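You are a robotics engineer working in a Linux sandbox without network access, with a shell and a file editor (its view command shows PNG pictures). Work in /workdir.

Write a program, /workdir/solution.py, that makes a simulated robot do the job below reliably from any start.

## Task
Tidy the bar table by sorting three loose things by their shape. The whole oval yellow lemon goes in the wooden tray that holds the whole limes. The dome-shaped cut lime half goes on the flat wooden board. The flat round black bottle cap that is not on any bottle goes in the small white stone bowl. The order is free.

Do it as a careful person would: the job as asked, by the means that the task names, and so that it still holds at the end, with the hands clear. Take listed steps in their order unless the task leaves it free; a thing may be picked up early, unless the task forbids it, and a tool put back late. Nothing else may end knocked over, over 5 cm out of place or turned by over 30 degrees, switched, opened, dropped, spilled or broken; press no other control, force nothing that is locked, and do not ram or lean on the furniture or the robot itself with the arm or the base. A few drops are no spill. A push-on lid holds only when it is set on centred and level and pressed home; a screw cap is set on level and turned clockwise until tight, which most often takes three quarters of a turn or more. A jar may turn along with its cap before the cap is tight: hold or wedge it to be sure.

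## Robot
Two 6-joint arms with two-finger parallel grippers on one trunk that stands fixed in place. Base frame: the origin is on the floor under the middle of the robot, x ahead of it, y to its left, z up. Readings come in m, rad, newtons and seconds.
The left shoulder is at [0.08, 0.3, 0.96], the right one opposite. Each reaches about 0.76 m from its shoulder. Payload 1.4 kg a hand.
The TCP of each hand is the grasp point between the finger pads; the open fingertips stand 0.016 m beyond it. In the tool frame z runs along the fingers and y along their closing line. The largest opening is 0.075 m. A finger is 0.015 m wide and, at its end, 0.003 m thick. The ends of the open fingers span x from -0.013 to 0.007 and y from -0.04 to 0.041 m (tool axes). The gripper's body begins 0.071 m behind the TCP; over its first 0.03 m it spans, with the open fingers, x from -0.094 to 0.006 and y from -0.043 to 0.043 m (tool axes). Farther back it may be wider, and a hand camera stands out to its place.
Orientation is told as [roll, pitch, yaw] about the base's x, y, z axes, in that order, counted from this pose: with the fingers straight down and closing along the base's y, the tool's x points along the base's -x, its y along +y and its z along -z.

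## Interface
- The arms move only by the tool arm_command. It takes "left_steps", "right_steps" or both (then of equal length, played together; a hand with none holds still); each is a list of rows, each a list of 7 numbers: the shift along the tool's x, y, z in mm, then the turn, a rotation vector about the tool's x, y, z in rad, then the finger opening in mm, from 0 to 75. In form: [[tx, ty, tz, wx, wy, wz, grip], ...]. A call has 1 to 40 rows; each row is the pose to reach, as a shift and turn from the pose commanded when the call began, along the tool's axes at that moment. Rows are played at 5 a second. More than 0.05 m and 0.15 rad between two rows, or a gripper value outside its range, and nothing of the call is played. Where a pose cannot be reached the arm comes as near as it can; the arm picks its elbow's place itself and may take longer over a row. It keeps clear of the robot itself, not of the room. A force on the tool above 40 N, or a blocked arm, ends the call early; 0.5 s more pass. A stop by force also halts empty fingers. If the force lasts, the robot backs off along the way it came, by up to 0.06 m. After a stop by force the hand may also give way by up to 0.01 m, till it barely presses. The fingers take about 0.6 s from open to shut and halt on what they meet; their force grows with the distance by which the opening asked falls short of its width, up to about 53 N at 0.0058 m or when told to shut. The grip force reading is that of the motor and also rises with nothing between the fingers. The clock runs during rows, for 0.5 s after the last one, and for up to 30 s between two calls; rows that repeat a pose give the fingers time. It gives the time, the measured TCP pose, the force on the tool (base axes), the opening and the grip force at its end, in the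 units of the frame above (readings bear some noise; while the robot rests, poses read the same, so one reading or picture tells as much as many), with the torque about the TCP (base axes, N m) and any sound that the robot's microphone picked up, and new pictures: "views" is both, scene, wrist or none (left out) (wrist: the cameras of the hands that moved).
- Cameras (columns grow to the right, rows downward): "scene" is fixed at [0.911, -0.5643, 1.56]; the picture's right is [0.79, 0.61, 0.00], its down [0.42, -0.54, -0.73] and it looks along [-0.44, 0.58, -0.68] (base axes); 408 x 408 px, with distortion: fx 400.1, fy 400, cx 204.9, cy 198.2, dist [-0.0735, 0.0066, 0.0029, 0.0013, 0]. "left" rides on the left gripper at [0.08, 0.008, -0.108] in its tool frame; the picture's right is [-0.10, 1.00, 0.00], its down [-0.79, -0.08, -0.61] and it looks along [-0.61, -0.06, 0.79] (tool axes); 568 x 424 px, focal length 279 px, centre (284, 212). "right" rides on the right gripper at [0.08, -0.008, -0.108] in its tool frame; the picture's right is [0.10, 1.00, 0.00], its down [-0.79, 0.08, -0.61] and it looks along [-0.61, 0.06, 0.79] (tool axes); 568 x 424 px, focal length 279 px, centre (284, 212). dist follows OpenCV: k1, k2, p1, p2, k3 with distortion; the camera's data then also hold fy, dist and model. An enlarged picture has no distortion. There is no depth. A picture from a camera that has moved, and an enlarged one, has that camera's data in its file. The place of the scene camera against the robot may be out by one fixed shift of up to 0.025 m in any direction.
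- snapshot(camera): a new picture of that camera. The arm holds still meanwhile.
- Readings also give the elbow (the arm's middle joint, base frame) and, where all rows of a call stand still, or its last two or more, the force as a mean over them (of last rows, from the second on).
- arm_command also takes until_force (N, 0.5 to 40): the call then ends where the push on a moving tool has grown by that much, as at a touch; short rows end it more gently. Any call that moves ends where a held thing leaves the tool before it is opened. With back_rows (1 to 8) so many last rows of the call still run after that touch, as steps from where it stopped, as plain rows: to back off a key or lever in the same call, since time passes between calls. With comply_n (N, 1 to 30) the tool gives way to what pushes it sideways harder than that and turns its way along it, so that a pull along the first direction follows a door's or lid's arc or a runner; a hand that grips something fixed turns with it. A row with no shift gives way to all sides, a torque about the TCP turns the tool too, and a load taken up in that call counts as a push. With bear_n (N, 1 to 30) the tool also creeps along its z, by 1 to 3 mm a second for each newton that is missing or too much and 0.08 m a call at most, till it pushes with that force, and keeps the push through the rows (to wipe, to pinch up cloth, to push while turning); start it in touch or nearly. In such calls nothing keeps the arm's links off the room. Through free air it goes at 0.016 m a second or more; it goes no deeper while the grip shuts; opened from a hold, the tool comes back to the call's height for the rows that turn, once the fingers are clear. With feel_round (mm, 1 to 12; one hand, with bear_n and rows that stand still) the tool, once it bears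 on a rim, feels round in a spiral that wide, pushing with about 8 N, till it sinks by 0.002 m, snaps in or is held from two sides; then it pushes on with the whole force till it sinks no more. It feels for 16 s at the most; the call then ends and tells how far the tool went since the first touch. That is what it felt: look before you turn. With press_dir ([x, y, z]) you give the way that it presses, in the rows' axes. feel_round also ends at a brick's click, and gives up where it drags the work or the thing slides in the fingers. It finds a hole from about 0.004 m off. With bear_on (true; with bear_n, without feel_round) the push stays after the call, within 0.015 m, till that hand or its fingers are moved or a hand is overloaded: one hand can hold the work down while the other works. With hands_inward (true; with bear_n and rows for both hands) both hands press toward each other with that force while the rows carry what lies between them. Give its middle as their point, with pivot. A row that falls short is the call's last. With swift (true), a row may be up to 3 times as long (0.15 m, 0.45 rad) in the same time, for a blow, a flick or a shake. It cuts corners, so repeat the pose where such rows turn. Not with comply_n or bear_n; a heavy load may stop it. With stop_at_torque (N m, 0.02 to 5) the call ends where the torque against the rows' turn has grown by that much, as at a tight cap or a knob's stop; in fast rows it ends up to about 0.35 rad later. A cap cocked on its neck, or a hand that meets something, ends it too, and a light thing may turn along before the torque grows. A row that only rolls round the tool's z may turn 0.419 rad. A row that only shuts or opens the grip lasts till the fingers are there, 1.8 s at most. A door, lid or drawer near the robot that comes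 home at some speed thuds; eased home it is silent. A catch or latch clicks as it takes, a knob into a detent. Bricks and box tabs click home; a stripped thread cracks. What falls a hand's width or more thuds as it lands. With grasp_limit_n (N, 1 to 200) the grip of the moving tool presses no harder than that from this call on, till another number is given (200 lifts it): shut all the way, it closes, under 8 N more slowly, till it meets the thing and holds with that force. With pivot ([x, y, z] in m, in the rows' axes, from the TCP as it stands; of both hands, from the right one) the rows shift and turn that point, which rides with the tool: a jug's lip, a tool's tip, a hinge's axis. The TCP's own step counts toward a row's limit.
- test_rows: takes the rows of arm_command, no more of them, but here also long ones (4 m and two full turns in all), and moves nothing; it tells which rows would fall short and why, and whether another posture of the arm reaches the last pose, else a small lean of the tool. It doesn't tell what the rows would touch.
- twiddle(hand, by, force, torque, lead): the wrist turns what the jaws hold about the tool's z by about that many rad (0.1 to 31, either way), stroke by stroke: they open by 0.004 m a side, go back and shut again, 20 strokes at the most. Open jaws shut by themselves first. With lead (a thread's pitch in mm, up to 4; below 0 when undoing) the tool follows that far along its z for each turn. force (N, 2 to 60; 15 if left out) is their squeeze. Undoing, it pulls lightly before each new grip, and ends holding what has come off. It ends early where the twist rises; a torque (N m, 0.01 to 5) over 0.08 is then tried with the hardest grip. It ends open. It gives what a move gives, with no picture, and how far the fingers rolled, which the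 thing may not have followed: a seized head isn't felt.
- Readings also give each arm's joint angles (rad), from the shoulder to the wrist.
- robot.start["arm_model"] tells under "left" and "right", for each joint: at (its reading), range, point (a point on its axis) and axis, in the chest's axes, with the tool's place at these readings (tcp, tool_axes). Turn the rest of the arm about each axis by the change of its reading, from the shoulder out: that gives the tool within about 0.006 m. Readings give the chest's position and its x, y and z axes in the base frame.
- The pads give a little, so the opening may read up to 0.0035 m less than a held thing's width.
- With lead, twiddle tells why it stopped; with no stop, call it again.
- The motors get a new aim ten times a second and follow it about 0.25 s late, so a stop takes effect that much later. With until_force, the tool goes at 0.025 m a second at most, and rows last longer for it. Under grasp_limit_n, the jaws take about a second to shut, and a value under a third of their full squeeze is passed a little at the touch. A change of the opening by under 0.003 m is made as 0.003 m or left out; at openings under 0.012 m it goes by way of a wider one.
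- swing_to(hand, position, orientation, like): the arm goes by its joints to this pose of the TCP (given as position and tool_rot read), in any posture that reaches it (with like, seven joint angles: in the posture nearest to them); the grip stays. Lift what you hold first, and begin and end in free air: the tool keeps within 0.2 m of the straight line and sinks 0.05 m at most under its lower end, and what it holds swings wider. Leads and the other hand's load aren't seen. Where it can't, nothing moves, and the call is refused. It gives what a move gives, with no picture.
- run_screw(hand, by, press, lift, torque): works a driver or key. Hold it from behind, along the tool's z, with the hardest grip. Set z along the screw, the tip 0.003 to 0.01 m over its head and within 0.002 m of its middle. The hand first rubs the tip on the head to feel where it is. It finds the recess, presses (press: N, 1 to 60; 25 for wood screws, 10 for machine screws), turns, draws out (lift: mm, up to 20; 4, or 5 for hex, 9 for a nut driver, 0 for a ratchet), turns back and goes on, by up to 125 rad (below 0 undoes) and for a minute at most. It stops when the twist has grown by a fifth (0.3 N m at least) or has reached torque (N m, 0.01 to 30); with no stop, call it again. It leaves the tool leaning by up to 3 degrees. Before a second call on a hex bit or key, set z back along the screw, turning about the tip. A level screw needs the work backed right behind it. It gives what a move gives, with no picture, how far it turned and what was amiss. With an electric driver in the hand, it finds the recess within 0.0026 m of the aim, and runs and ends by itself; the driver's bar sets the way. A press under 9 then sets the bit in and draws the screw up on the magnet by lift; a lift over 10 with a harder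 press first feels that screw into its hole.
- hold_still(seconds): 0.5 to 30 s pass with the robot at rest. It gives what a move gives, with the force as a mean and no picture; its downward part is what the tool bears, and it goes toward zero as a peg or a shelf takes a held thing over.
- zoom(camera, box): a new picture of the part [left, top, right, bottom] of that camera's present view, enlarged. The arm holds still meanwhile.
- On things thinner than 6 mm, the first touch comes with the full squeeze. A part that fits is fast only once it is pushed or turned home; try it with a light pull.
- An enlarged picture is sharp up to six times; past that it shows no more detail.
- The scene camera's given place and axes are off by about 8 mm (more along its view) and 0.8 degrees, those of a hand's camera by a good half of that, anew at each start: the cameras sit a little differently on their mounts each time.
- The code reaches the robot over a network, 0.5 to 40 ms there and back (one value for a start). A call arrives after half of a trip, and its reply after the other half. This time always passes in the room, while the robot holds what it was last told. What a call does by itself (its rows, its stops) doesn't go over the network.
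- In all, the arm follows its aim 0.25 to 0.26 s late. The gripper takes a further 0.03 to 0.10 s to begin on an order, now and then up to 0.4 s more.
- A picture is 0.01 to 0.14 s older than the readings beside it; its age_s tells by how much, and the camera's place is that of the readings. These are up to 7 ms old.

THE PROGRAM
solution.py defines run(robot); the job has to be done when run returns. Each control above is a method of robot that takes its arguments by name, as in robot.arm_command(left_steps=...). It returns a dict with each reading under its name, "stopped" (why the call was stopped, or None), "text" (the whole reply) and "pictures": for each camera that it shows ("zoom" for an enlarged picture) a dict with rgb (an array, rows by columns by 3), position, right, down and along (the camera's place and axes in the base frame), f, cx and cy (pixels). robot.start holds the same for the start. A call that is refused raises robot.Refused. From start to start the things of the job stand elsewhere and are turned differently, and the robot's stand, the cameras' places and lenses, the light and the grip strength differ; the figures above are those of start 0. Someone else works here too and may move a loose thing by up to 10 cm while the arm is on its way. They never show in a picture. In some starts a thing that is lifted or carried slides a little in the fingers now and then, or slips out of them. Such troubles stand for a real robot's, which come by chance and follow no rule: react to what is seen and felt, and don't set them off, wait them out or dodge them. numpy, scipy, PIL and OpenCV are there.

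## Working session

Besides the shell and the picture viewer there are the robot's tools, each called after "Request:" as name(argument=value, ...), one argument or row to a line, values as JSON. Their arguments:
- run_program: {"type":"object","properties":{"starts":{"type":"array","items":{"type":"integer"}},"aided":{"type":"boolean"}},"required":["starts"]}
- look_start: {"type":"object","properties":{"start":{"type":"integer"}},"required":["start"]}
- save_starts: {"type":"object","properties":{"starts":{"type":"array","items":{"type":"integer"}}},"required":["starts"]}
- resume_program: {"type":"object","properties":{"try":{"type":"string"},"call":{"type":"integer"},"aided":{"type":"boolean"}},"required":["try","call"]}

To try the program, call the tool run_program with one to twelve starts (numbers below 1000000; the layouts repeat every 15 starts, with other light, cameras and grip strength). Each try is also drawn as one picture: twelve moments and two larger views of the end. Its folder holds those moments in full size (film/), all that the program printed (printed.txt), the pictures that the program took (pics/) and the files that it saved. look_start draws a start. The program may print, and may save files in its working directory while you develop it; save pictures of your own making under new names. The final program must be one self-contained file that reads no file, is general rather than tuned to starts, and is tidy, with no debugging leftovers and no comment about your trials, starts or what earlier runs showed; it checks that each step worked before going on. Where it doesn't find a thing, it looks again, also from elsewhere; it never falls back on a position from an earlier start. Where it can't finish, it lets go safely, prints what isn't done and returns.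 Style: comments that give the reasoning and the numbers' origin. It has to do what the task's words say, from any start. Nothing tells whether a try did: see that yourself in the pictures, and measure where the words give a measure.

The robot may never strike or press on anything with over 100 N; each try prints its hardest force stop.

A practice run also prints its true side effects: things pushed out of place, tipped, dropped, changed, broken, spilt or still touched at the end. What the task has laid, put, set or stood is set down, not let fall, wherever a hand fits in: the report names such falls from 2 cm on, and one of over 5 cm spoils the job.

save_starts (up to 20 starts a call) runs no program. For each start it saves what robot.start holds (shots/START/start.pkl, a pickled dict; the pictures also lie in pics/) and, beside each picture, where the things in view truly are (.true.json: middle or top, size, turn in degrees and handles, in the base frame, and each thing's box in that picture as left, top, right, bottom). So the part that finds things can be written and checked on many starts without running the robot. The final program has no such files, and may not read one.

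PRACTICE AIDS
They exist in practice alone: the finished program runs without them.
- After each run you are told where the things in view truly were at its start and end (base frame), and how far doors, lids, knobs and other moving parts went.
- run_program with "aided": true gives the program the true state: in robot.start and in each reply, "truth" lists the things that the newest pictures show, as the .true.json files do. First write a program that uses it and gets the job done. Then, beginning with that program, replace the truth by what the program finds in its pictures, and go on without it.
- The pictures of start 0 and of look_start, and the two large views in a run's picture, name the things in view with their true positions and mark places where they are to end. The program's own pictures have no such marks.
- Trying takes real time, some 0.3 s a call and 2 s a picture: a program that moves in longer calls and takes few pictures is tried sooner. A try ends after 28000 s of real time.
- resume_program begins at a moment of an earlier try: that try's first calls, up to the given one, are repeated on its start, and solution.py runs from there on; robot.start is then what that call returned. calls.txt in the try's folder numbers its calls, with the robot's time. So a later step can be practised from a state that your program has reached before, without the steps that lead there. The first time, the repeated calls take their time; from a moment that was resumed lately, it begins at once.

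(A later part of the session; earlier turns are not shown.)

View /workdir/dev/m0.png

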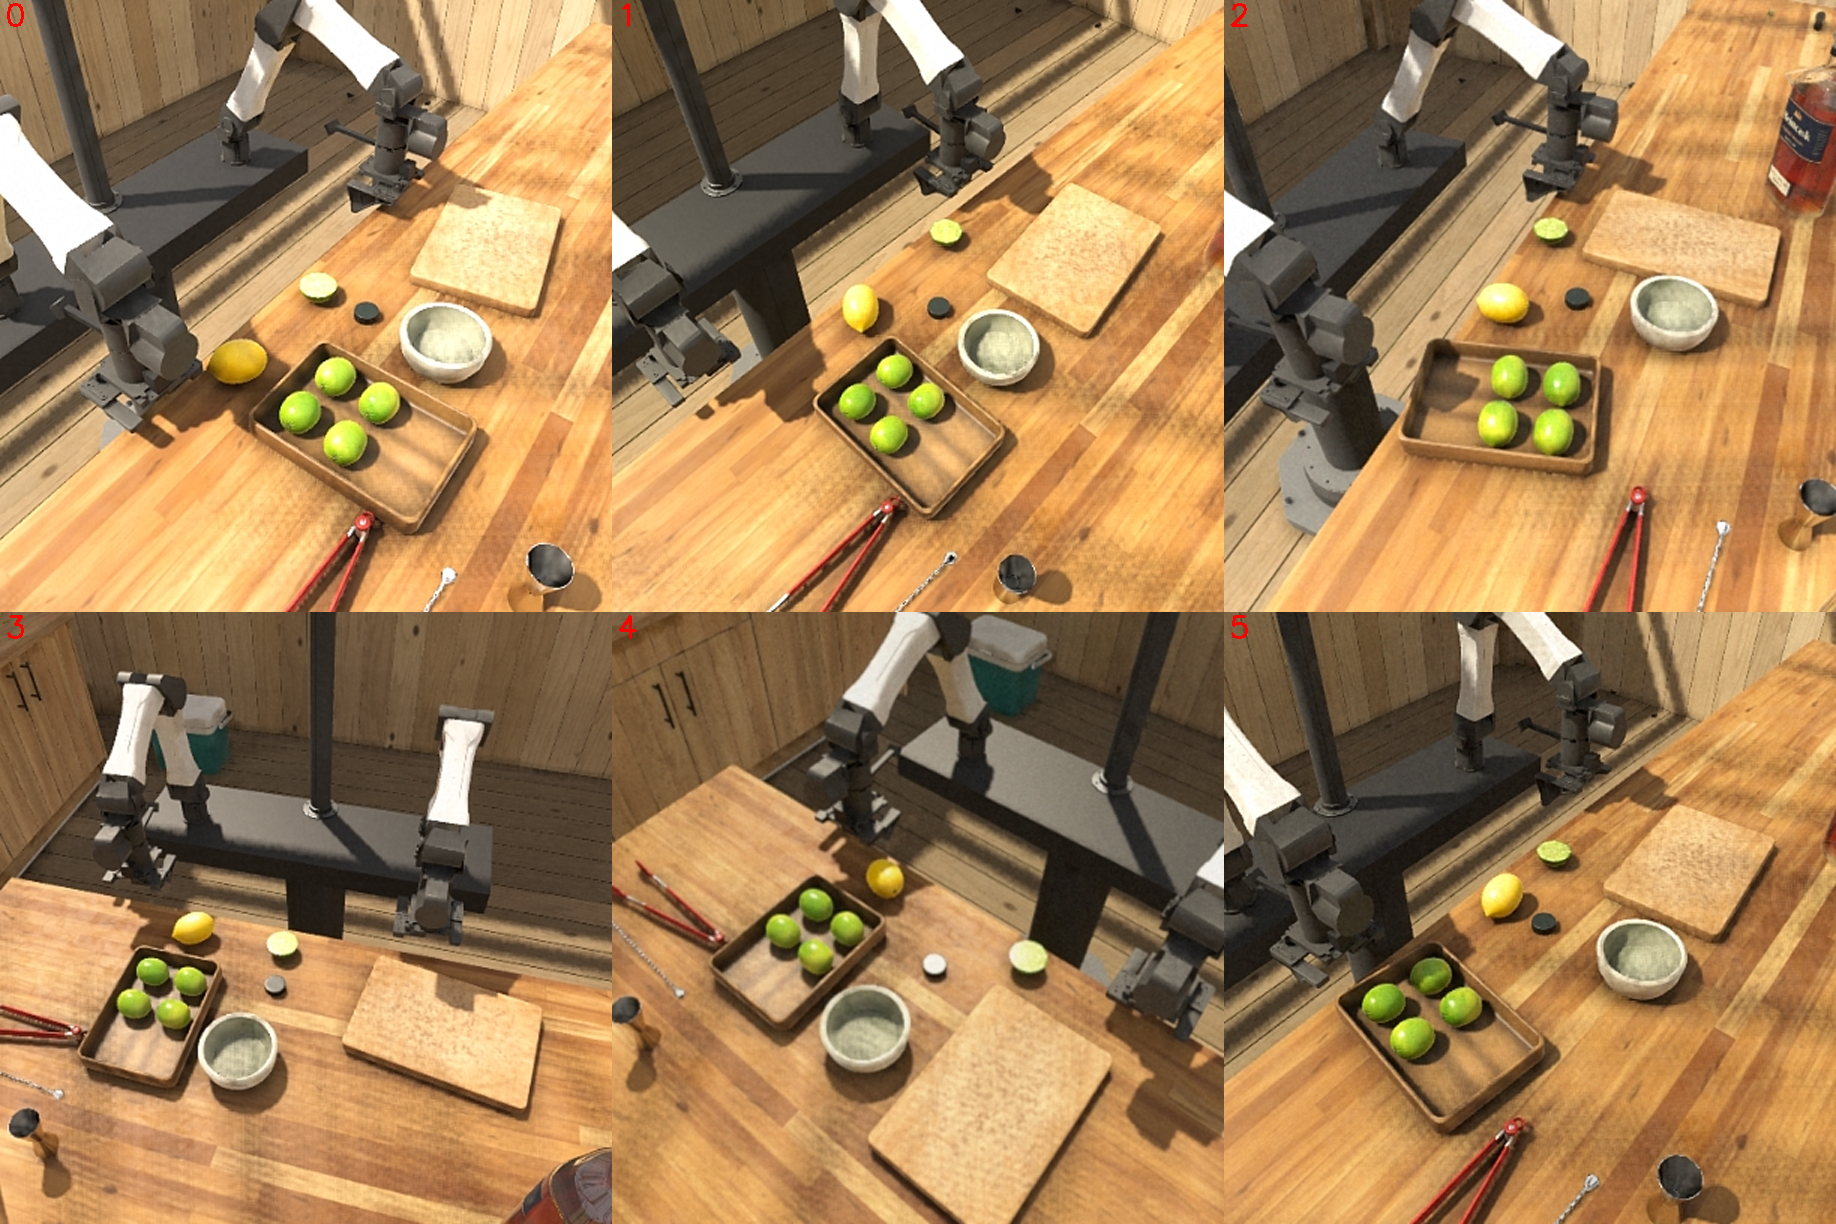

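View /workdir/dev/m1.png

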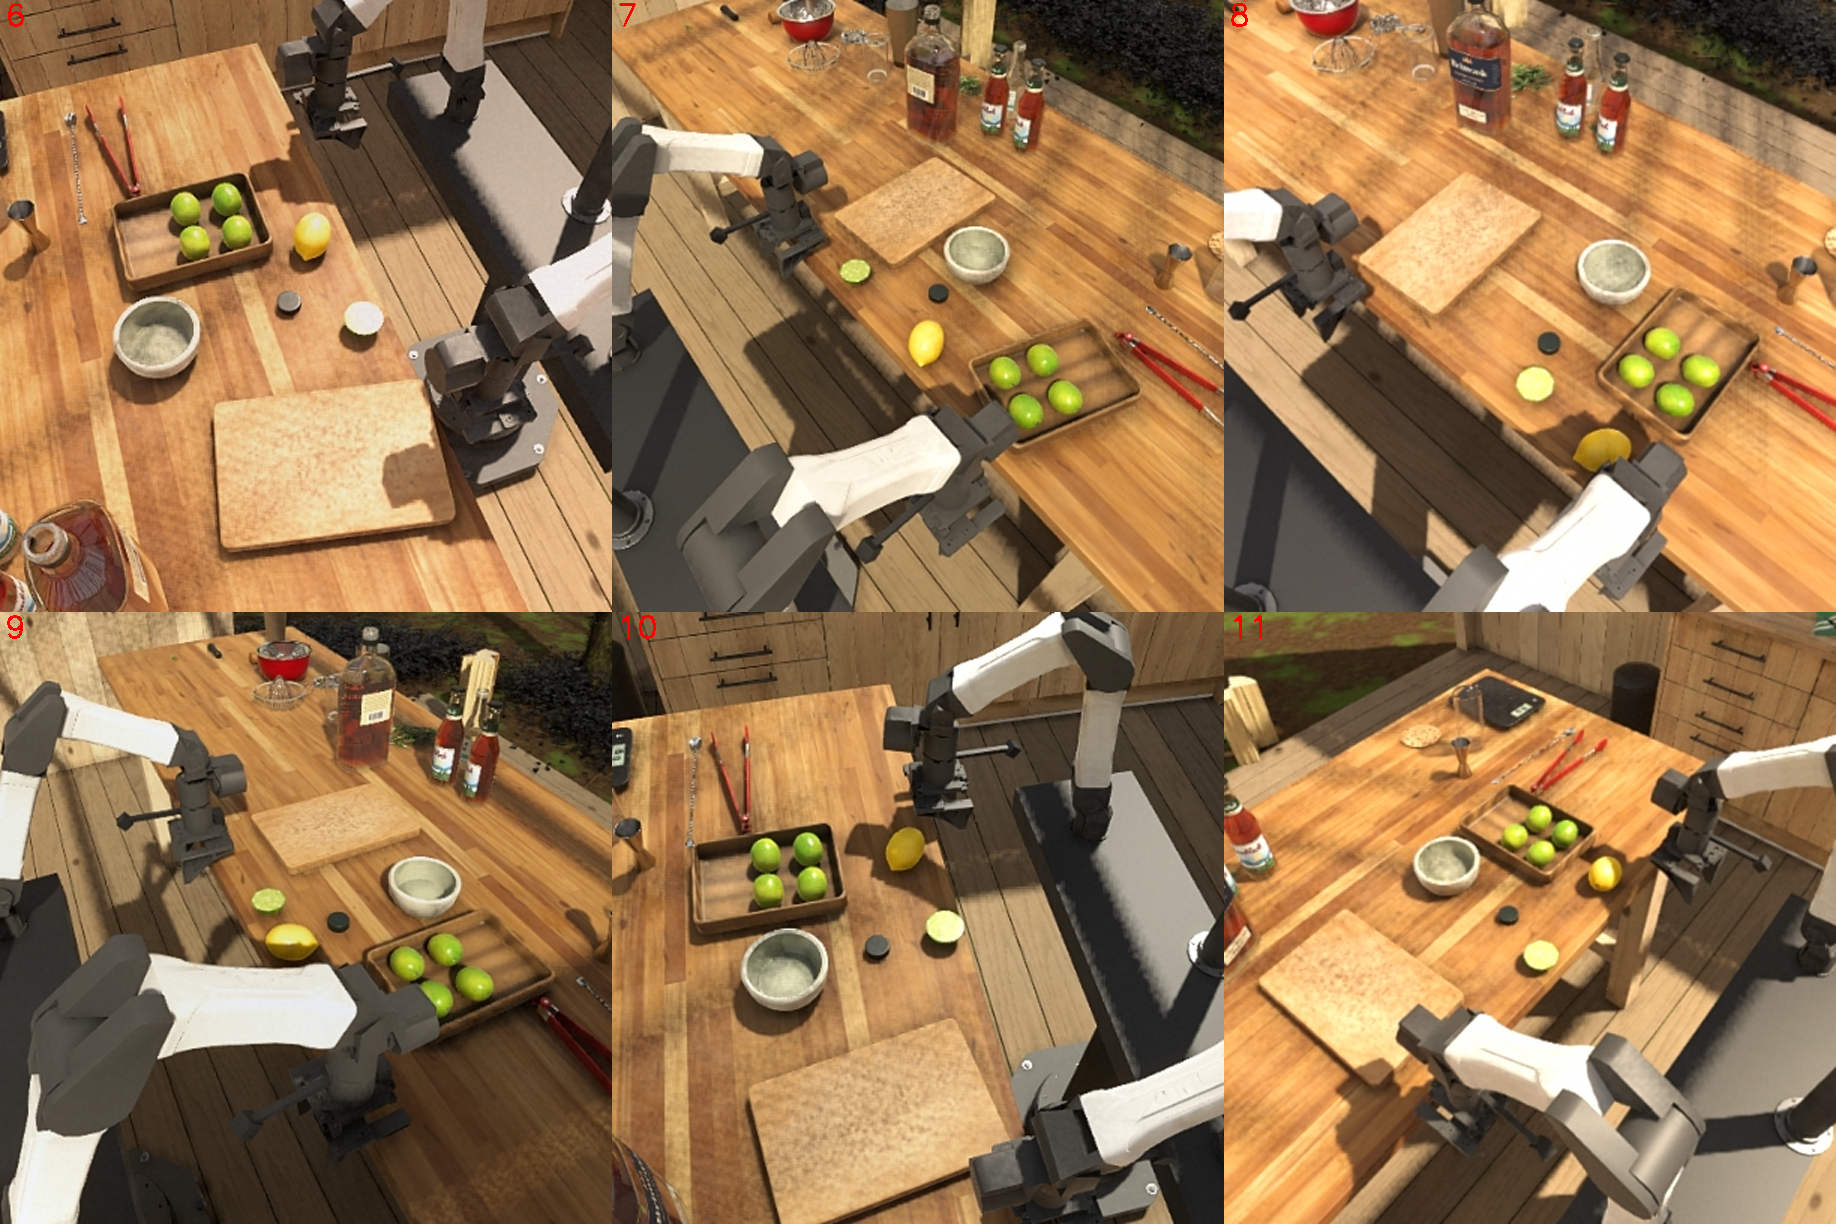

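View /workdir/dev/m2.png

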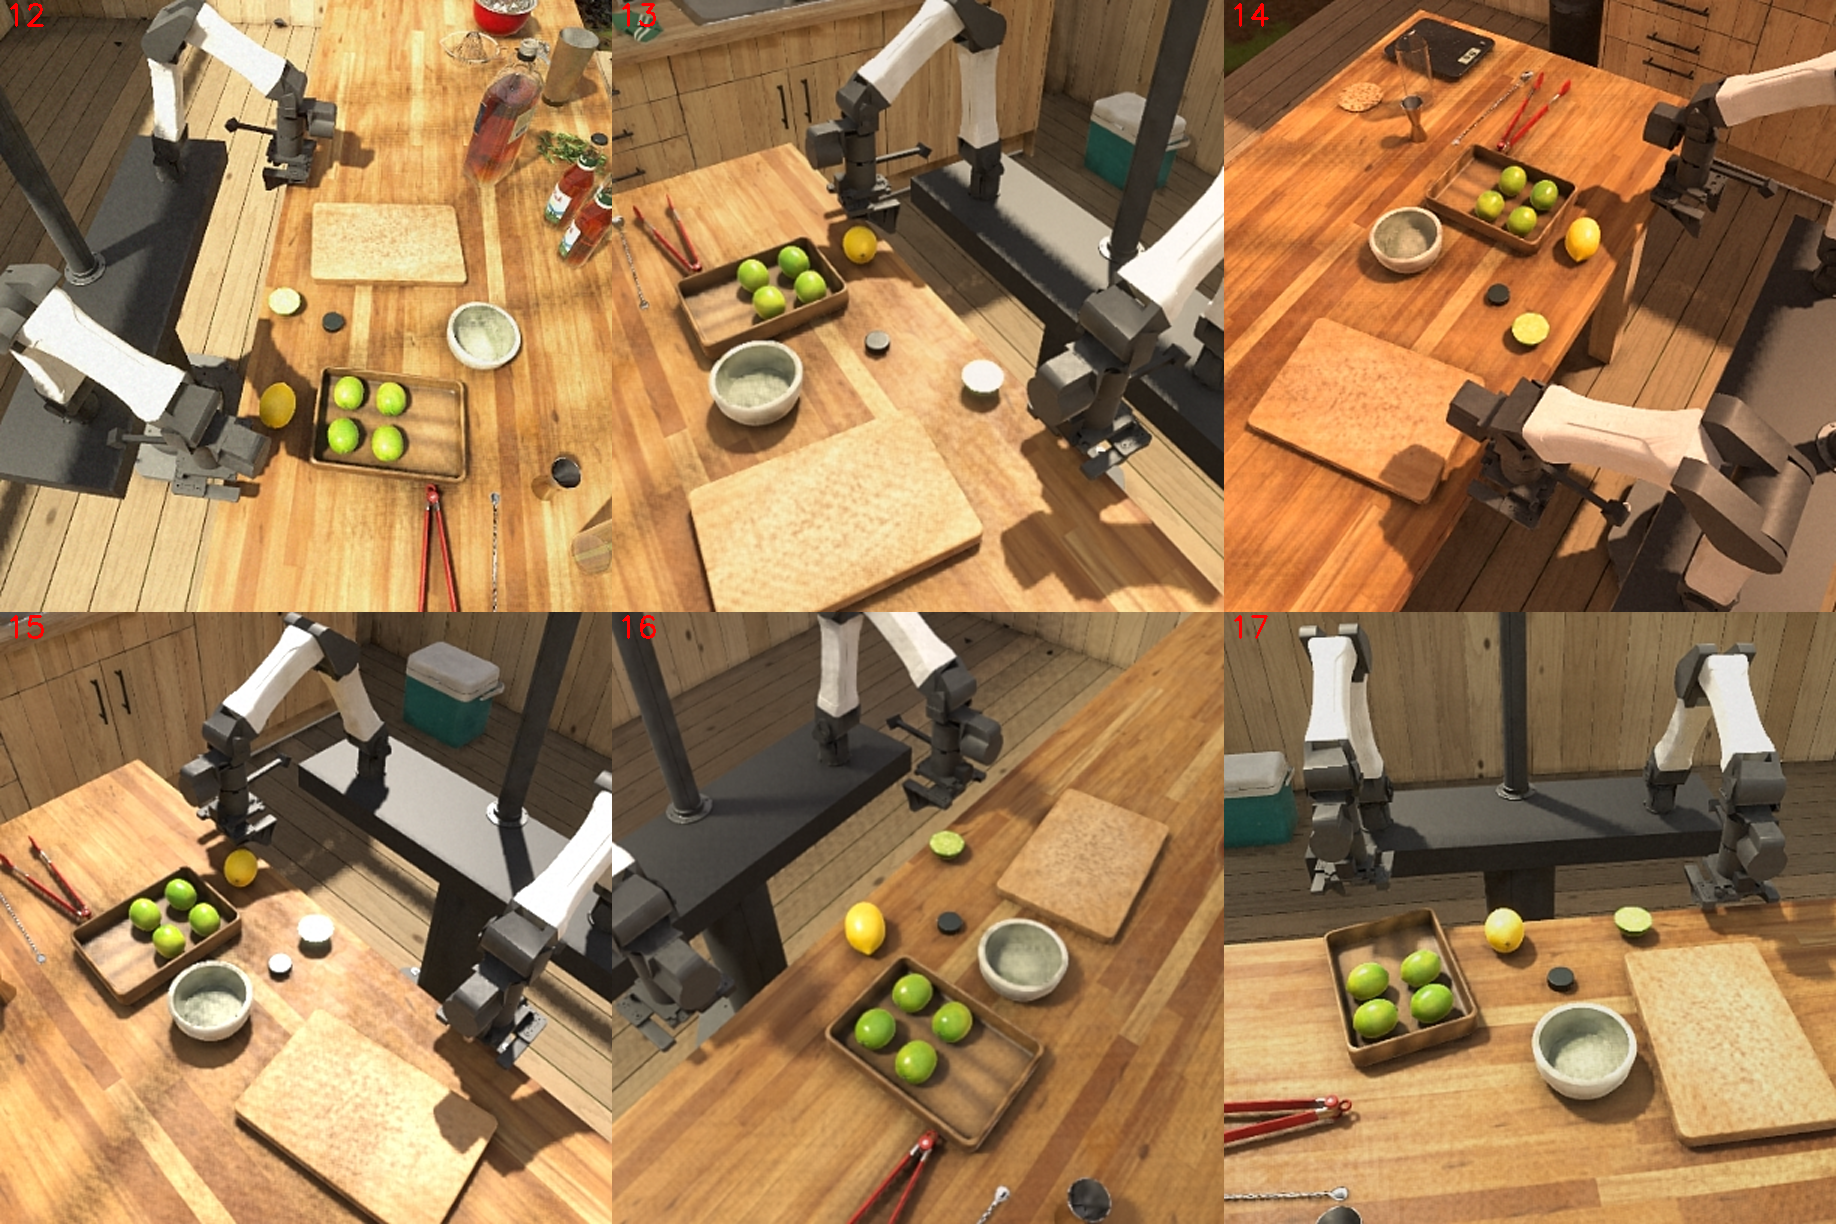

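```bash
cd /workdir; pip list 2>/dev/null | head -40; free -g; cat > dev/kin.py <<'E'
import numpy as np
from scipy.spatial.transform import Rotation as Rot
R0=np.diag([-1.,1.,-1.])
def rot_of(rpy): return Rot.from_euler('xyz',rpy).as_matrix()@R0
def rpy_of(R): return Rot.from_matrix(R@R0).as_euler('xyz')
def orient(head,tilt,roll=0.):
    "heading about z, tilt outward, roll about tool z (degrees)"
    return Rot.from_euler('z',head,degrees=True).as_matrix()@Rot.from_euler('y',-tilt,degrees=True).as_matrix()@R0@Rot.from_euler('z',roll,degrees=True).as_matrix()
def fk(model,q,chest=np.array([0,0,.96])):
    p=np.array(model['tcp']);R=np.array(model['tool_axes']).T
    for i in range(6,-1,-1):
        a=np.array(model['axis'][i]);n=np.linalg.norm(a)
        if n<.5: continue
        M=Rot.from_rotvec(a/n*(q[i]-model['at'][i])).as_matrix();c=np.array(model['point'][i])
        p=c+M@(p-c);R=M@R
    return p+chest,R
class Arm:
    def __init__(s,robot,side):
        s.r=robot;s.side=side;s.last=robot.start;s.grip=75.
    def pose(s):
        return np.array(s.last[s.side+'_position']),rot_of(s.last[s.side+'_tool_rot'])
    def rows(s,p,R,step=0.03,turn=0.1,hold=0):
        p0,R0_=s.pose();d=R0_.T@(np.array(p)-p0);w=Rot.from_matrix(R0_.T@R).as_rotvec()
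        n=int(max(1,np.ceil(np.linalg.norm(d)/step),np.ceil(np.linalg.norm(w)/turn)))
        return [[*map(float,d*1000*min(k,n)/n),*map(float,w*min(k,n)/n),s.grip] for k in range(1,n+1+hold)]
    def go(s,p,R,views='none',step=0.03,turn=0.1,**kw):
        s.last=s.r.arm_command(**{s.side+'_steps':s.rows(p,R,step,turn,1)},views=views,**kw)
        p1,R1=s.pose()
        print(s.side,'go',np.round(p,3),'err mm',np.round((p1-p)*1000,1),'deg',np.round(np.degrees(Rot.from_matrix(R1@R.T).as_rotvec()),1),'F',s.last[s.side+'_force'],'q',s.last[s.side+'_joint angles'],s.last['stopped'])
        return s.last
E
cat > dev/e1.py <<'E'
import pickle
def run(robot):
    L=Arm(robot,'left');Rr=Arm(robot,'right');log=[]
    for a,sg in((L,1),(Rr,-1)):
        p,R=a.pose()
        a.go(p+[-0.03,0,0.12],R)
    print(L.last['text'])
    # reach test
    a=Rr
    for tilt,roll in((0,0),(30,0),(45,0),(60,0),(55,60),(55,-60),(50,90),(50,115)):
        R=orient(0,tilt,roll)
        rows=a.rows([0.40,-0.3,1.0],R,4,9)
        for x in np.arange(0.46,0.84,0.01): rows+=a.rows([x,-0.3,0.94],R,4,9)
        try:
            t=robot.test_rows(right_steps=rows[:40]);print(tilt,roll,t['text'][:700], list(t.keys()))
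        except Exception as e: print('refused',e)
    for a,sg in((L,1),(Rr,-1)):
        for p,h,t in(([0.40,0.2,1.15],-25,20),([0.45,0.15,1.12],-25,35),([0.5,0.12,1.05],-25,40),([0.35,0.3,1.15],0,20)):
            p=np.array(p)*[1,sg,1]
            a.go(p,orient(h*sg,t));r=a.go(p,orient(h*sg,t),views='both');log.append(r)
    z=robot.zoom(camera='scene',box=[0,0,204,204]);log.append(z);print(z['text'],{k:v for k,v in z['pictures']['zoom'].items() if k!='rgb'})
    z=robot.zoom(camera='scene',box=[180,160,280,240]);log.append(z);print(z['pictures']['zoom']['rgb'].shape)
    z=robot.zoom(camera='left',box=[180,100,380,240]);log.append(z);print(z['pictures']['zoom']['rgb'].shape)
    z=robot.snapshot(camera='left');print(z.keys(),z['text'])
    pickle.dump(log,open('log.pkl','wb'))
E
cat dev/kin.py dev/e1.py > solution.py
```

```text
               total        used        free      shared  buff/cache   available
Mem:               3           0           3           0           0           3
Swap:              0           0           0
```

Request:
run_program(
  starts=[0],
  aided=true,
)

```text
start 0: the program ran to its end; ended at 24 s after 30 calls; force stops 0; side effects: none; picture: runs/002_start0/film.png
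truly, at the start (base frame, m): lemon middle [0.508, -0.197, 0.928], turned 44.0 degrees; wooden fruit tray middle [0.7, -0.18, 0.917], turned 0.0 degrees; lime half middle [0.505, -0.003, 0.913], turned 86.0 degrees; wooden board middle [0.672, 0.275, 0.911], turned 101.0 degrees; whiskey cap middle [0.59, 0.005, 0.907], turned -70.0 degrees; white mortar middle [0.72, 0.0, 0.925], turned -90.0 degrees; lime middle [0.629, -0.213, 0.929], turned -82.0 degrees; lime middle [0.631, -0.138, 0.929], turned -92.0 degrees; lime middle [0.699, -0.215, 0.929], turned -82.0 degrees; lime middle [0.701, -0.14, 0.929], turned -92.0 degrees; tongs middle [0.795, -0.415, 0.915], turned -86.0 degrees
truly, at the end (base frame, m): lemon middle [0.508, -0.197, 0.928], turned 44.0 degrees; wooden fruit tray middle [0.7, -0.18, 0.917], turned 0.0 degrees; lime half middle [0.505, -0.003, 0.913], turned 86.0 degrees; wooden board middle [0.672, 0.275, 0.911], turned 101.0 degrees; whiskey cap middle [0.59, 0.005, 0.907], turned -70.0 degrees; white mortar middle [0.72, 0.0, 0.925], turned -90.0 degrees; lime middle [0.629, -0.213, 0.929], turned -82.0 degrees; lime middle [0.631, -0.138, 0.929], turned -92.0 degrees; lime middle [0.699, -0.215, 0.929], turned -82.0 degrees; lime middle [0.701, -0.14, 0.929], turned -92.0 degrees
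8, 0.286, 0.0, 1.19, 1.517, 1.555, -0.049] None
left go [0.45 0.15 1.12] err mm [-8.8  1.1  5.8] deg [-0.3  0.2 -0. ] F [-3.7, 0.4, -2.9] q [0.358, 0.288, 0.0, 0.96, 1.286, 1.52, -0.061] None
left go [0.45 0.15 1.12] err mm [-0.9 -1.3 -1.9] deg [-0.   0.5 -0.1] F [-4.6, 2.0, -5.2] q [0.358, 0.314, 0.0, 0.956, 1.271, 1.522, -0.065] None
left go [0.5  0.12 1.05] err mm [4.3 2.  5.2] deg [-0.1 -1.3 -0.3] F [1.9, 0.4, 3.3] q [0.374, 0.337, 0.0, 1.25, 0.836, 1.532, -0.058] None
left go [0.5  0.12 1.05] err mm [ 1.7 -2.1  2.1] deg [-0.3 -0.5 -0.1] F [-1.2, 1.6, -0.9] q [0.382, 0.342, 0.0, 1.251, 0.84, 1.534, -0.04] None
left go [0.35 0.3  1.15] err mm [ 37.3 -44.2 -25.2] deg [-0.7 -3.6 -6. ] F [-1.0, -1.1, -3.2] q [0.133, 0.176, 0.0, 1.033, 1.52, 1.574, 0.028] None
left go [0.35 0.3  1.15] err mm [ 33.5 -40.8 -22.7] deg [-0.7 -4.  -5.5] F [3.7, -0.8, 4.5] q [0.124, 0.157, 0.0, 1.045, 1.52, 1.574, 0.028] None
right go [ 0.4  -0.2   1.15] err mm [ -22.   -74.6 -107.9] deg [ -3.2  14.2 -18. ] F [0.1, 0.5, -1.5] q [0.075, 0.302, 0.0, 1.215, 1.529, 1.553, -0.04] None
right go [ 0.4  -0.2   1.15] err mm [ -22.2  -70.7 -103. ] deg [ -3.  13. -17.] F [0.2, -0.2, -1.9] q [0.089, 0.288, 0.0, 1.208, 1.529, 1.552, -0.045] None
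right go [ 0.45 -0.15  1.12] err mm [-3.4  2.8  8.4] deg [ 0.4 -0.8  0.1] F [1.4, -0.6, 1.8] q [0.367, 0.304, 0.0, 0.934, 1.279, 1.529, -0.058] None
right go [ 0.45 -0.15  1.12] err mm [-0.5  1.6  1.6] deg [-0.  -0.3  0.4] F [-0.3, 0.5, 0.2] q [0.36, 0.309, 0.0, 0.953, 1.265, 1.525, -0.07] None
right go [ 0.5  -0.12  1.05] err mm [ 0.3 -3.3  2.2] deg [ 0.1 -0.5  0. ] F [-1.2, -0.4, 1.6] q [0.372, 0.33, 0.0, 1.267, 0.84, 1.529, -0.051] None
right go [ 0.5  -0.12  1.05] err mm [ 0.6 -1.  -4.9] deg [-0.1  0.5  0.2] F [-2.9, -1.8, -1.5] q [0.375, 0.346, 0.0, 1.265, 0.841, 1.529, -0.047] None
right go [ 0.35 -0.3   1.15] err mm [ 29.2  38.1 -24.5] deg [ 0.6 -3.2  4.7] F [-3.2, 0.0, -4.9] q [0.119, 0.147, 0.0, 1.063, 1.524, 1.578, 0.037] None
right go [ 0.35 -0.3   1.15] err mm [ 28.4  35.8 -23.1] deg [ 0.5 -3.5  4.2] F [2.6, 0.6, 2.4] q [0.112, 0.141, 0.0, 1.065, 1.525, 1.58, 0.037] None
1.91 times; it has an f, cx and cy of its own {'position': array([ 0.911 , -0.5643,  1.56  ]), 'right': array([0.7923, 0.6101, 0.    ]), 'down': array([ 0.4175, -0.5422, -0.7292]), 'along': array([-0.4449,  0.5778, -0.6843]), 'f': 763.6, 'cx': 409.5, 'cy': 396.8, 'age_s': 0.071}
(408, 408, 3)
(424, 568, 3)
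dict_keys(['stopped', 'text', 'taken', 'truth', 'pictures']) taken
```

```bash
cd /workdir; ls runs runs/002_start0 runs/002_start0/pics | head -60; head -c 9000 runs/002_start0/printed.txt; head -20 runs/002_start0/calls.txt
```

```text
runs:
002_start0

runs/002_start0:
calls.txt
film
film.png
log.pkl
pics
printed.txt
solution.py

runs/002_start0/pics:
000_left.json
000_left.png
000_right.json
000_right.png
000_scene.json
000_scene.png
012_left.json
012_left.png
012_scene.json
012_scene.png
014_left.json
014_left.png
014_scene.json
014_scene.png
016_left.json
016_left.png
016_scene.json
016_scene.png
018_left.json
018_left.png
018_scene.json
018_scene.png
020_right.json
020_right.png
020_scene.json
020_scene.png
022_right.json
022_right.png
022_scene.json
022_scene.png
024_right.json
024_right.png
024_scene.json
024_scene.png
026_right.json
026_right.png
026_scene.json
026_scene.png
027_zoom.json
027_zoom.png
028_zoom.json
028_zoom.png
029_zoom.json
029_zoom.png
030_left.json
030_left.png
left go [0.369 0.302 1.005] err mm [-0.2 -0.7 -6.6] deg [ 0.   0.8 -0.1] F [-0.5, 0.2, -1.3] q [0.0, 0.321, 0.0, 1.377, 1.449, 1.574, -0.005] None
right go [ 0.368 -0.302  1.004] err mm [ 0.7 -0.6 -4.3] deg [0.  0.9 0. ] F [0.1, 0.0, -2.1] q [-0.009, 0.326, 0.0, 1.365, 1.459, 1.569, -0.007] None
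t: 1.8
left_position: [0.3688, 0.301, 0.9988]
left_tool_rot: [0.003, 0.005, -0.005]
left_force: [-0.5, 0.2, -1.3]
left_moment: [0.04, -0.02, -0.03]
left_width: 0.0749
left_gripper_force: 0.0
left_joint angles: [0.0, 0.321, 0.0, 1.377, 1.449, 1.574, -0.005]
left_elbow: [0.1629, 0.3, 1.211]
right_position: [0.3981, -0.3023, 0.8844]
right_tool_rot: [0.002, -0.004, -0.002]
right_force: [-0.1, -0.6, -0.1]
right_moment: [0.01, -0.01, 0.02]
right_width: 0.0749
right_gripper_force: 0.1
right_joint angles: [-0.007, 0.468, 0.0, 1.628, 1.042, 1.569, -0.005]
right_elbow: [0.199, -0.3011, 1.196]
left joints allow a turn about the tool's z of: [2.094, -2.094]
chest position: [0.0, 0.0001, 0.9599]
chest axes: [[1.0, 0.0, 0.0], [0.0, 1.0, 0.0], [0.0, 0.0, 1.0]]
0 0 right hand would fall short: row 6, 7, 8, 9, 10, 11, 12, 13, 14, 15, 16, 17, 18, 19, 20, 21, 22, 23, 24, 25, 26, 27, 28, 29, 30, 31, 32, 33, 34, 35, 36, 37, 38, 39 (row 6: joint 4 at its end (1 is at the shoulder); short by 0.012 m and 0.0 rad; no clear posture reaches the last pose from here) ['stopped', 'text', 'right hand would fall short', 'truth', 'pictures']
30 0 right hand would fall short: row 20, 21, 22, 23, 24, 25, 26, 27, 28, 29, 30, 31, 32, 33, 34, 35, 36, 37, 38, 39 (row 20: the arm can't take that pose from this posture; short by 0.007 m and 0.0 rad; no clear posture reaches the last pose from here) ['stopped', 'text', 'right hand would fall short', 'truth', 'pictures']
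45 0 right hand would fall short: row 27, 28, 29, 30, 31, 32, 33, 34, 35, 36, 37, 38, 39 (row 27: the arm is stretched; short by 0.008 m and 0.0 rad; no clear posture reaches the last pose from here) ['stopped', 'text', 'right hand would fall short', 'truth', 'pictures']
60 0 right hand would fall short: row 33, 34, 35, 36, 37, 38, 39 (row 33: the arm is stretched; short by 0.007 m and 0.0 rad; no clear posture reaches the last pose from here) ['stopped', 'text', 'right hand would fall short', 'truth', 'pictures']
55 60 right hand would fall short: row 33, 34, 35, 36, 37, 38, 39 (row 33: the arm is stretched; short by 0.009 m and 0.0 rad; no clear posture reaches the last pose from here) ['stopped', 'text', 'right hand would fall short', 'truth', 'pictures']
55 -60 right hand would fall short: row 33, 34, 35, 36, 37, 38, 39 (row 33: the arm is stretched; short by 0.009 m and 0.0 rad; no clear posture reaches the last pose from here) ['stopped', 'text', 'right hand would fall short', 'truth', 'pictures']
50 90 right hand would fall short: row 33, 34, 35, 36, 37, 38, 39 (row 33: the arm is stretched; short by 0.01 m and 0.0 rad; no clear posture reaches the last pose from here) ['stopped', 'text', 'right hand would fall short', 'truth', 'pictures']
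50 115 right hand would fall short: row 34, 35, 36, 37, 38, 39 (row 34: the arm is stretched; short by 0.004 m and 0.0 rad; no clear posture reaches the last pose from here) ['stopped', 'text', 'right hand would fall short', 'truth', 'pictures']
left go [0.4  0.2  1.15] err mm [ -17.5   69.  -103.2] deg [ 3.2 12.3 17.2] F [0.3, 0.9, -1.8] q [0.096, 0.295, 0.0, 1.201, 1.517, 1.56, -0.037] None
left go [0.4  0.2  1.15] err mm [-17.1  64.2 -97.8] deg [ 2.9 11.1 15.8] F [0.4, 0.6, -2.3] q [0.108, 0.286, 0.0, 1.19, 1.517, 1.555, -0.049] None
left go [0.45 0.15 1.12] err mm [-8.8  1.1  5.8] deg [-0.3  0.2 -0. ] F [-3.7, 0.4, -2.9] q [0.358, 0.288, 0.0, 0.96, 1.286, 1.52, -0.061] None
left go [0.45 0.15 1.12] err mm [-0.9 -1.3 -1.9] deg [-0.   0.5 -0.1] F [-4.6, 2.0, -5.2] q [0.358, 0.314, 0.0, 0.956, 1.271, 1.522, -0.065] None
left go [0.5  0.12 1.05] err mm [4.3 2.  5.2] deg [-0.1 -1.3 -0.3] F [1.9, 0.4, 3.3] q [0.374, 0.337, 0.0, 1.25, 0.836, 1.532, -0.058] None
left go [0.5  0.12 1.05] err mm [ 1.7 -2.1  2.1] deg [-0.3 -0.5 -0.1] F [-1.2, 1.6, -0.9] q [0.382, 0.342, 0.0, 1.251, 0.84, 1.534, -0.04] None
left go [0.35 0.3  1.15] err mm [ 37.3 -44.2 -25.2] deg [-0.7 -3.6 -6. ] F [-1.0, -1.1, -3.2] q [0.133, 0.176, 0.0, 1.033, 1.52, 1.574, 0.028] None
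left go [0.35 0.3  1.15] err mm [ 33.5 -40.8 -22.7] deg [-0.7 -4.  -5.5] F [3.7, -0.8, 4.5] q [0.124, 0.157, 0.0, 1.045, 1.52, 1.574, 0.028] None
right go [ 0.4  -0.2   1.15] err mm [ -22.   -74.6 -107.9] deg [ -3.2  14.2 -18. ] F [0.1, 0.5, -1.5] q [0.075, 0.302, 0.0, 1.215, 1.529, 1.553, -0.04] None
right go [ 0.4  -0.2   1.15] err mm [ -22.2  -70.7 -103. ] deg [ -3.  13. -17.] F [0.2, -0.2, -1.9] q [0.089, 0.288, 0.0, 1.208, 1.529, 1.552, -0.045] None
right go [ 0.45 -0.15  1.12] err mm [-3.4  2.8  8.4] deg [ 0.4 -0.8  0.1] F [1.4, -0.6, 1.8] q [0.367, 0.304, 0.0, 0.934, 1.279, 1.529, -0.058] None
right go [ 0.45 -0.15  1.12] err mm [-0.5  1.6  1.6] deg [-0.  -0.3  0.4] F [-0.3, 0.5, 0.2] q [0.36, 0.309, 0.0, 0.953, 1.265, 1.525, -0.07] None
right go [ 0.5  -0.12  1.05] err mm [ 0.3 -3.3  2.2] deg [ 0.1 -0.5  0. ] F [-1.2, -0.4, 1.6] q [0.372, 0.33, 0.0, 1.267, 0.84, 1.529, -0.051] None
right go [ 0.5  -0.12  1.05] err mm [ 0.6 -1.  -4.9] deg [-0.1  0.5  0.2] F [-2.9, -1.8, -1.5] q [0.375, 0.346, 0.0, 1.265, 0.841, 1.529, -0.047] None
right go [ 0.35 -0.3   1.15] err mm [ 29.2  38.1 -24.5] deg [ 0.6 -3.2  4.7] F [-3.2, 0.0, -4.9] q [0.119, 0.147, 0.0, 1.063, 1.524, 1.578, 0.037] None
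right go [ 0.35 -0.3   1.15] err mm [ 28.4  35.8 -23.1] deg [ 0.5 -3.5  4.2] F [2.6, 0.6, 2.4] q [0.112, 0.141, 0.0, 1.065, 1.525, 1.58, 0.037] None
1.91 times; it has an f, cx and cy of its own {'position': array([ 0.911 , -0.5643,  1.56  ]), 'right': array([0.7923, 0.6101, 0.    ]), 'down': array([ 0.4175, -0.5422, -0.7292]), 'along': array([-0.4449,  0.5778, -0.6843]), 'f': 763.6, 'cx': 409.5, 'cy': 396.8, 'age_s': 0.071}
(408, 408, 3)
(424, 568, 3)
dict_keys(['stopped', 'text', 'taken', 'truth', 'pictures']) taken
1 1.8 s arm_command
2 3.5 s arm_command
3 3.5 s test_rows
4 3.5 s test_rows
5 3.5 s test_rows
6 3.5 s test_rows
7 3.5 s test_rows
8 3.6 s test_rows
9 3.6 s test_rows
10 3.6 s test_rows
11 4.7 s arm_command
12 5.5 s arm_command
13 7.4 s arm_command
14 8.3 s arm_command
15 9.7 s arm_command
16 10.6 s arm_command
17 12.7 s arm_command
18 13.5 s arm_command
19 14.6 s arm_command
20 15.3 s arm_command
```

View /workdir/runs/002_start0/film.png

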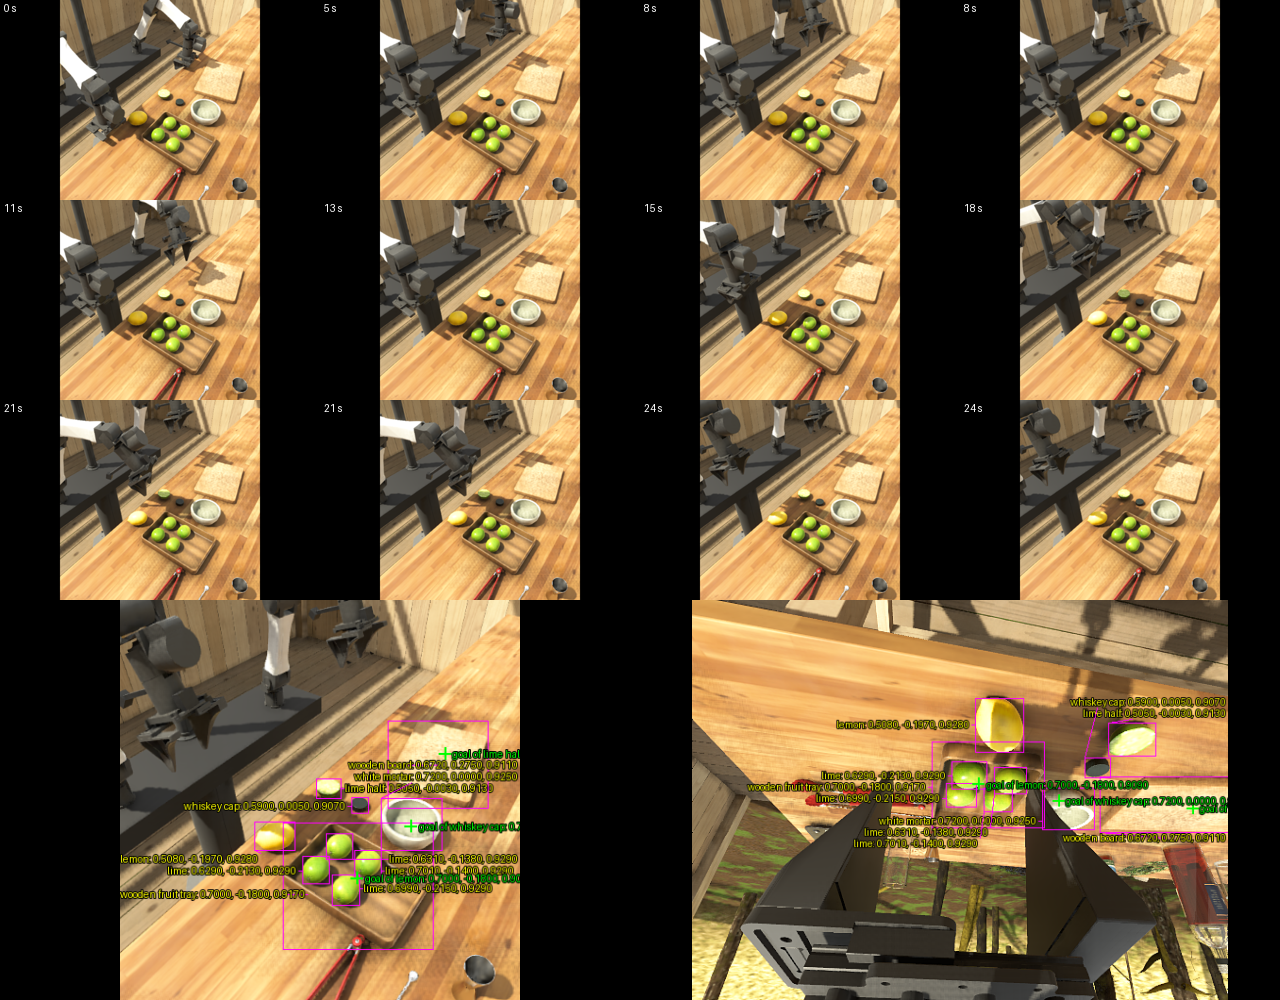

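```bash
cd /workdir; cat > dev/mont.py <<'E'
import sys,cv2,numpy as np
def mont(ims,out,cols=3,size=None,labels=None):
    if size: ims=[cv2.resize(i,size,interpolation=cv2.INTER_AREA) for i in ims]
    h=max(i.shape[0] for i in ims);w=max(i.shape[1] for i in ims)
    rows=(len(ims)+cols-1)//cols
    M=np.zeros((rows*h,cols*w,3),np.uint8)
    for k,i in enumerate(ims):
        y,x=k//cols*h,k%cols*w
        M[y:y+i.shape[0],x:x+i.shape[1]]=i
        if labels: cv2.putText(M,labels[k],(x+3,y+14),0,.5,(255,0,255),1,cv2.LINE_AA)
    cv2.imwrite(out,M)
if __name__=='__main__':
    cols=int(sys.argv[1]);fs=sys.argv[2:]
    mont([cv2.imread(f) for f in fs],'/workdir/dev/v.png',cols,labels=[f.split('/')[-1][:-4] for f in fs])
E
P=runs/002_start0/pics; python3 dev/mont.py 3 $P/014_left.png $P/016_left.png $P/020_right.png $P/022_right.png $P/029_zoom.png $P/028_zoom.png
```

```text
(no output)
```

View /workdir/dev/v.png

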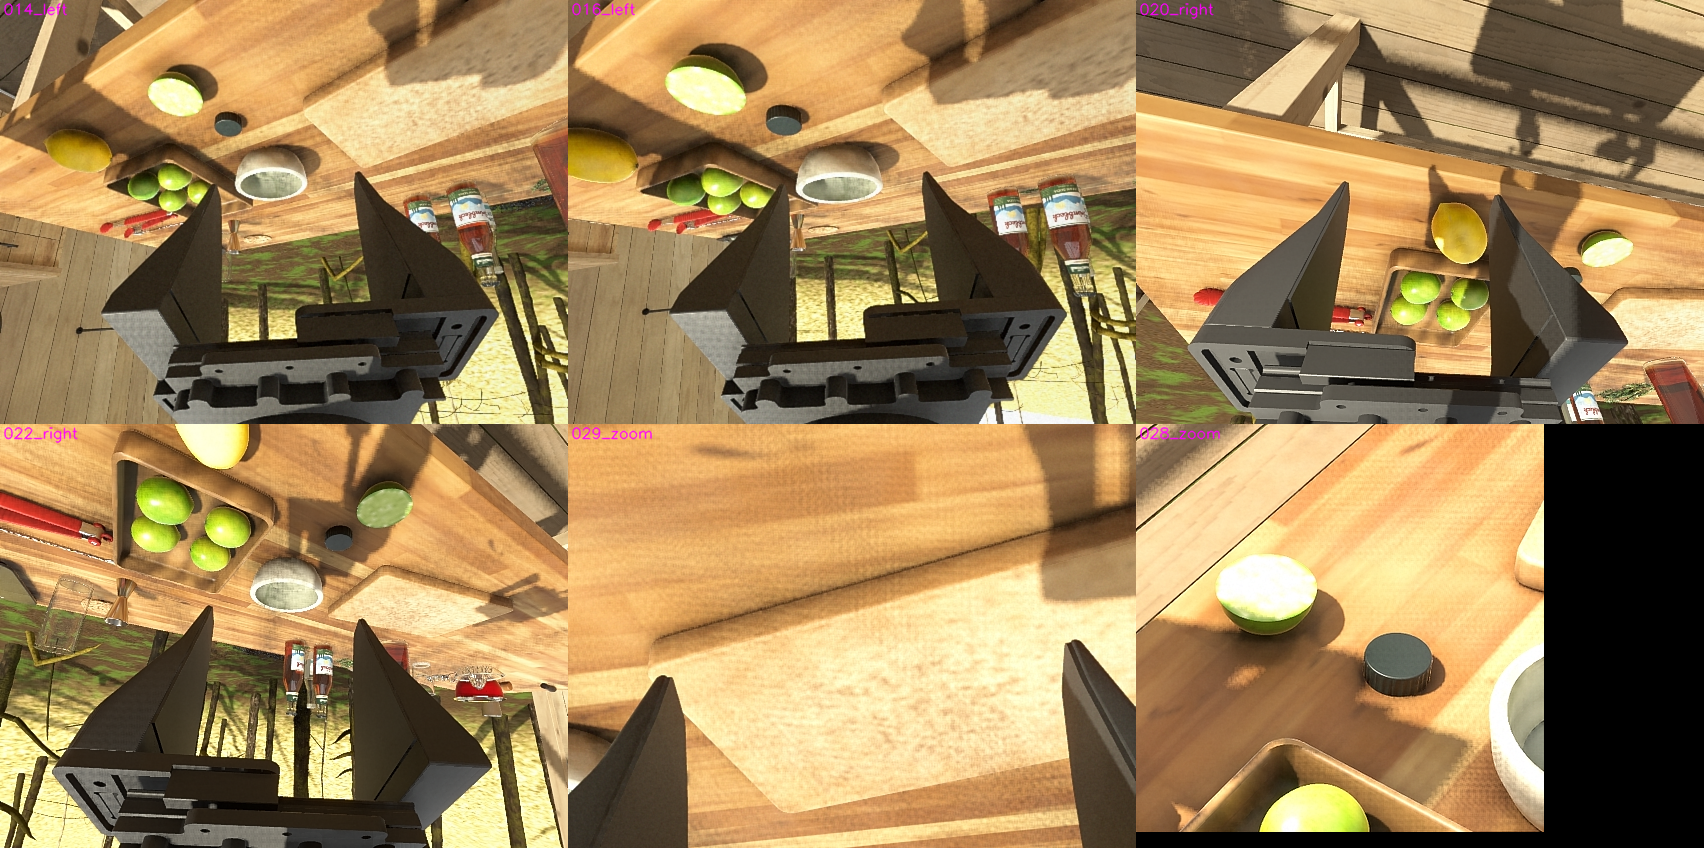

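```bash
cd /workdir; cat >> dev/kin.py <<'E'
import cv2
def project(c,P):
    d=np.atleast_2d(P)-c['position'];z=d@c['along'];x=d@c['right']/z;y=d@c['down']/z
    if 'dist' in c:
        k1,k2,p1,p2,k3=c['dist'];r=x*x+y*y;g=1+k1*r+k2*r*r+k3*r**3
        x,y=x*g+2*p1*x*y+p2*(r+2*x*x),y*g+p1*(r+2*y*y)+2*p2*x*y
    return np.c_[c['cx']+c['f']*x,c['cy']+c.get('fy',c['f'])*y]
def zoom_at(robot,P,half):
    c=robot.start['pictures']['scene'];u=project(c,P)[0];h=half*c['f']/np.linalg.norm(P-c['position'])
    u=np.clip(u,h,408-h)
    return robot.zoom(camera='scene',box=[int(u[0]-h),int(u[1]-h),int(u[0]+h),int(u[1]+h)])
E
cat > dev/e2.py <<'E'
import pickle
def run(robot):
    L=Arm(robot,'left');Rr=Arm(robot,'right');log=[]
    for a,sg in((L,1),(Rr,-1)):
        p,R=a.pose()
        a.go(p+[-0.03,0,0.12],R)
    a=L
    for h,t,r,g in((-20,40,0,75),(-20,80,0,75),(-20,80,90,75),(-20,80,90,0),(-20,80,0,38)):
        a.grip=g
        p=np.array([0.58,0.12,1.05]);R=orient(h,t,r)
        a.go(p,R);a.go(p,R)
        log.append((a.last,zoom_at(robot,p-R[:,2]*.09,.15),robot.snapshot(camera='left')))
    a.go([0.45,0.3,1.05],orient(0,20))
    log.append(zoom_at(robot,np.array([.692,.04,.925]),.08))
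    pickle.dump(log,open('log.pkl','wb'))
E
cat dev/kin.py dev/e2.py > solution.py
```

```text
(no output)
```

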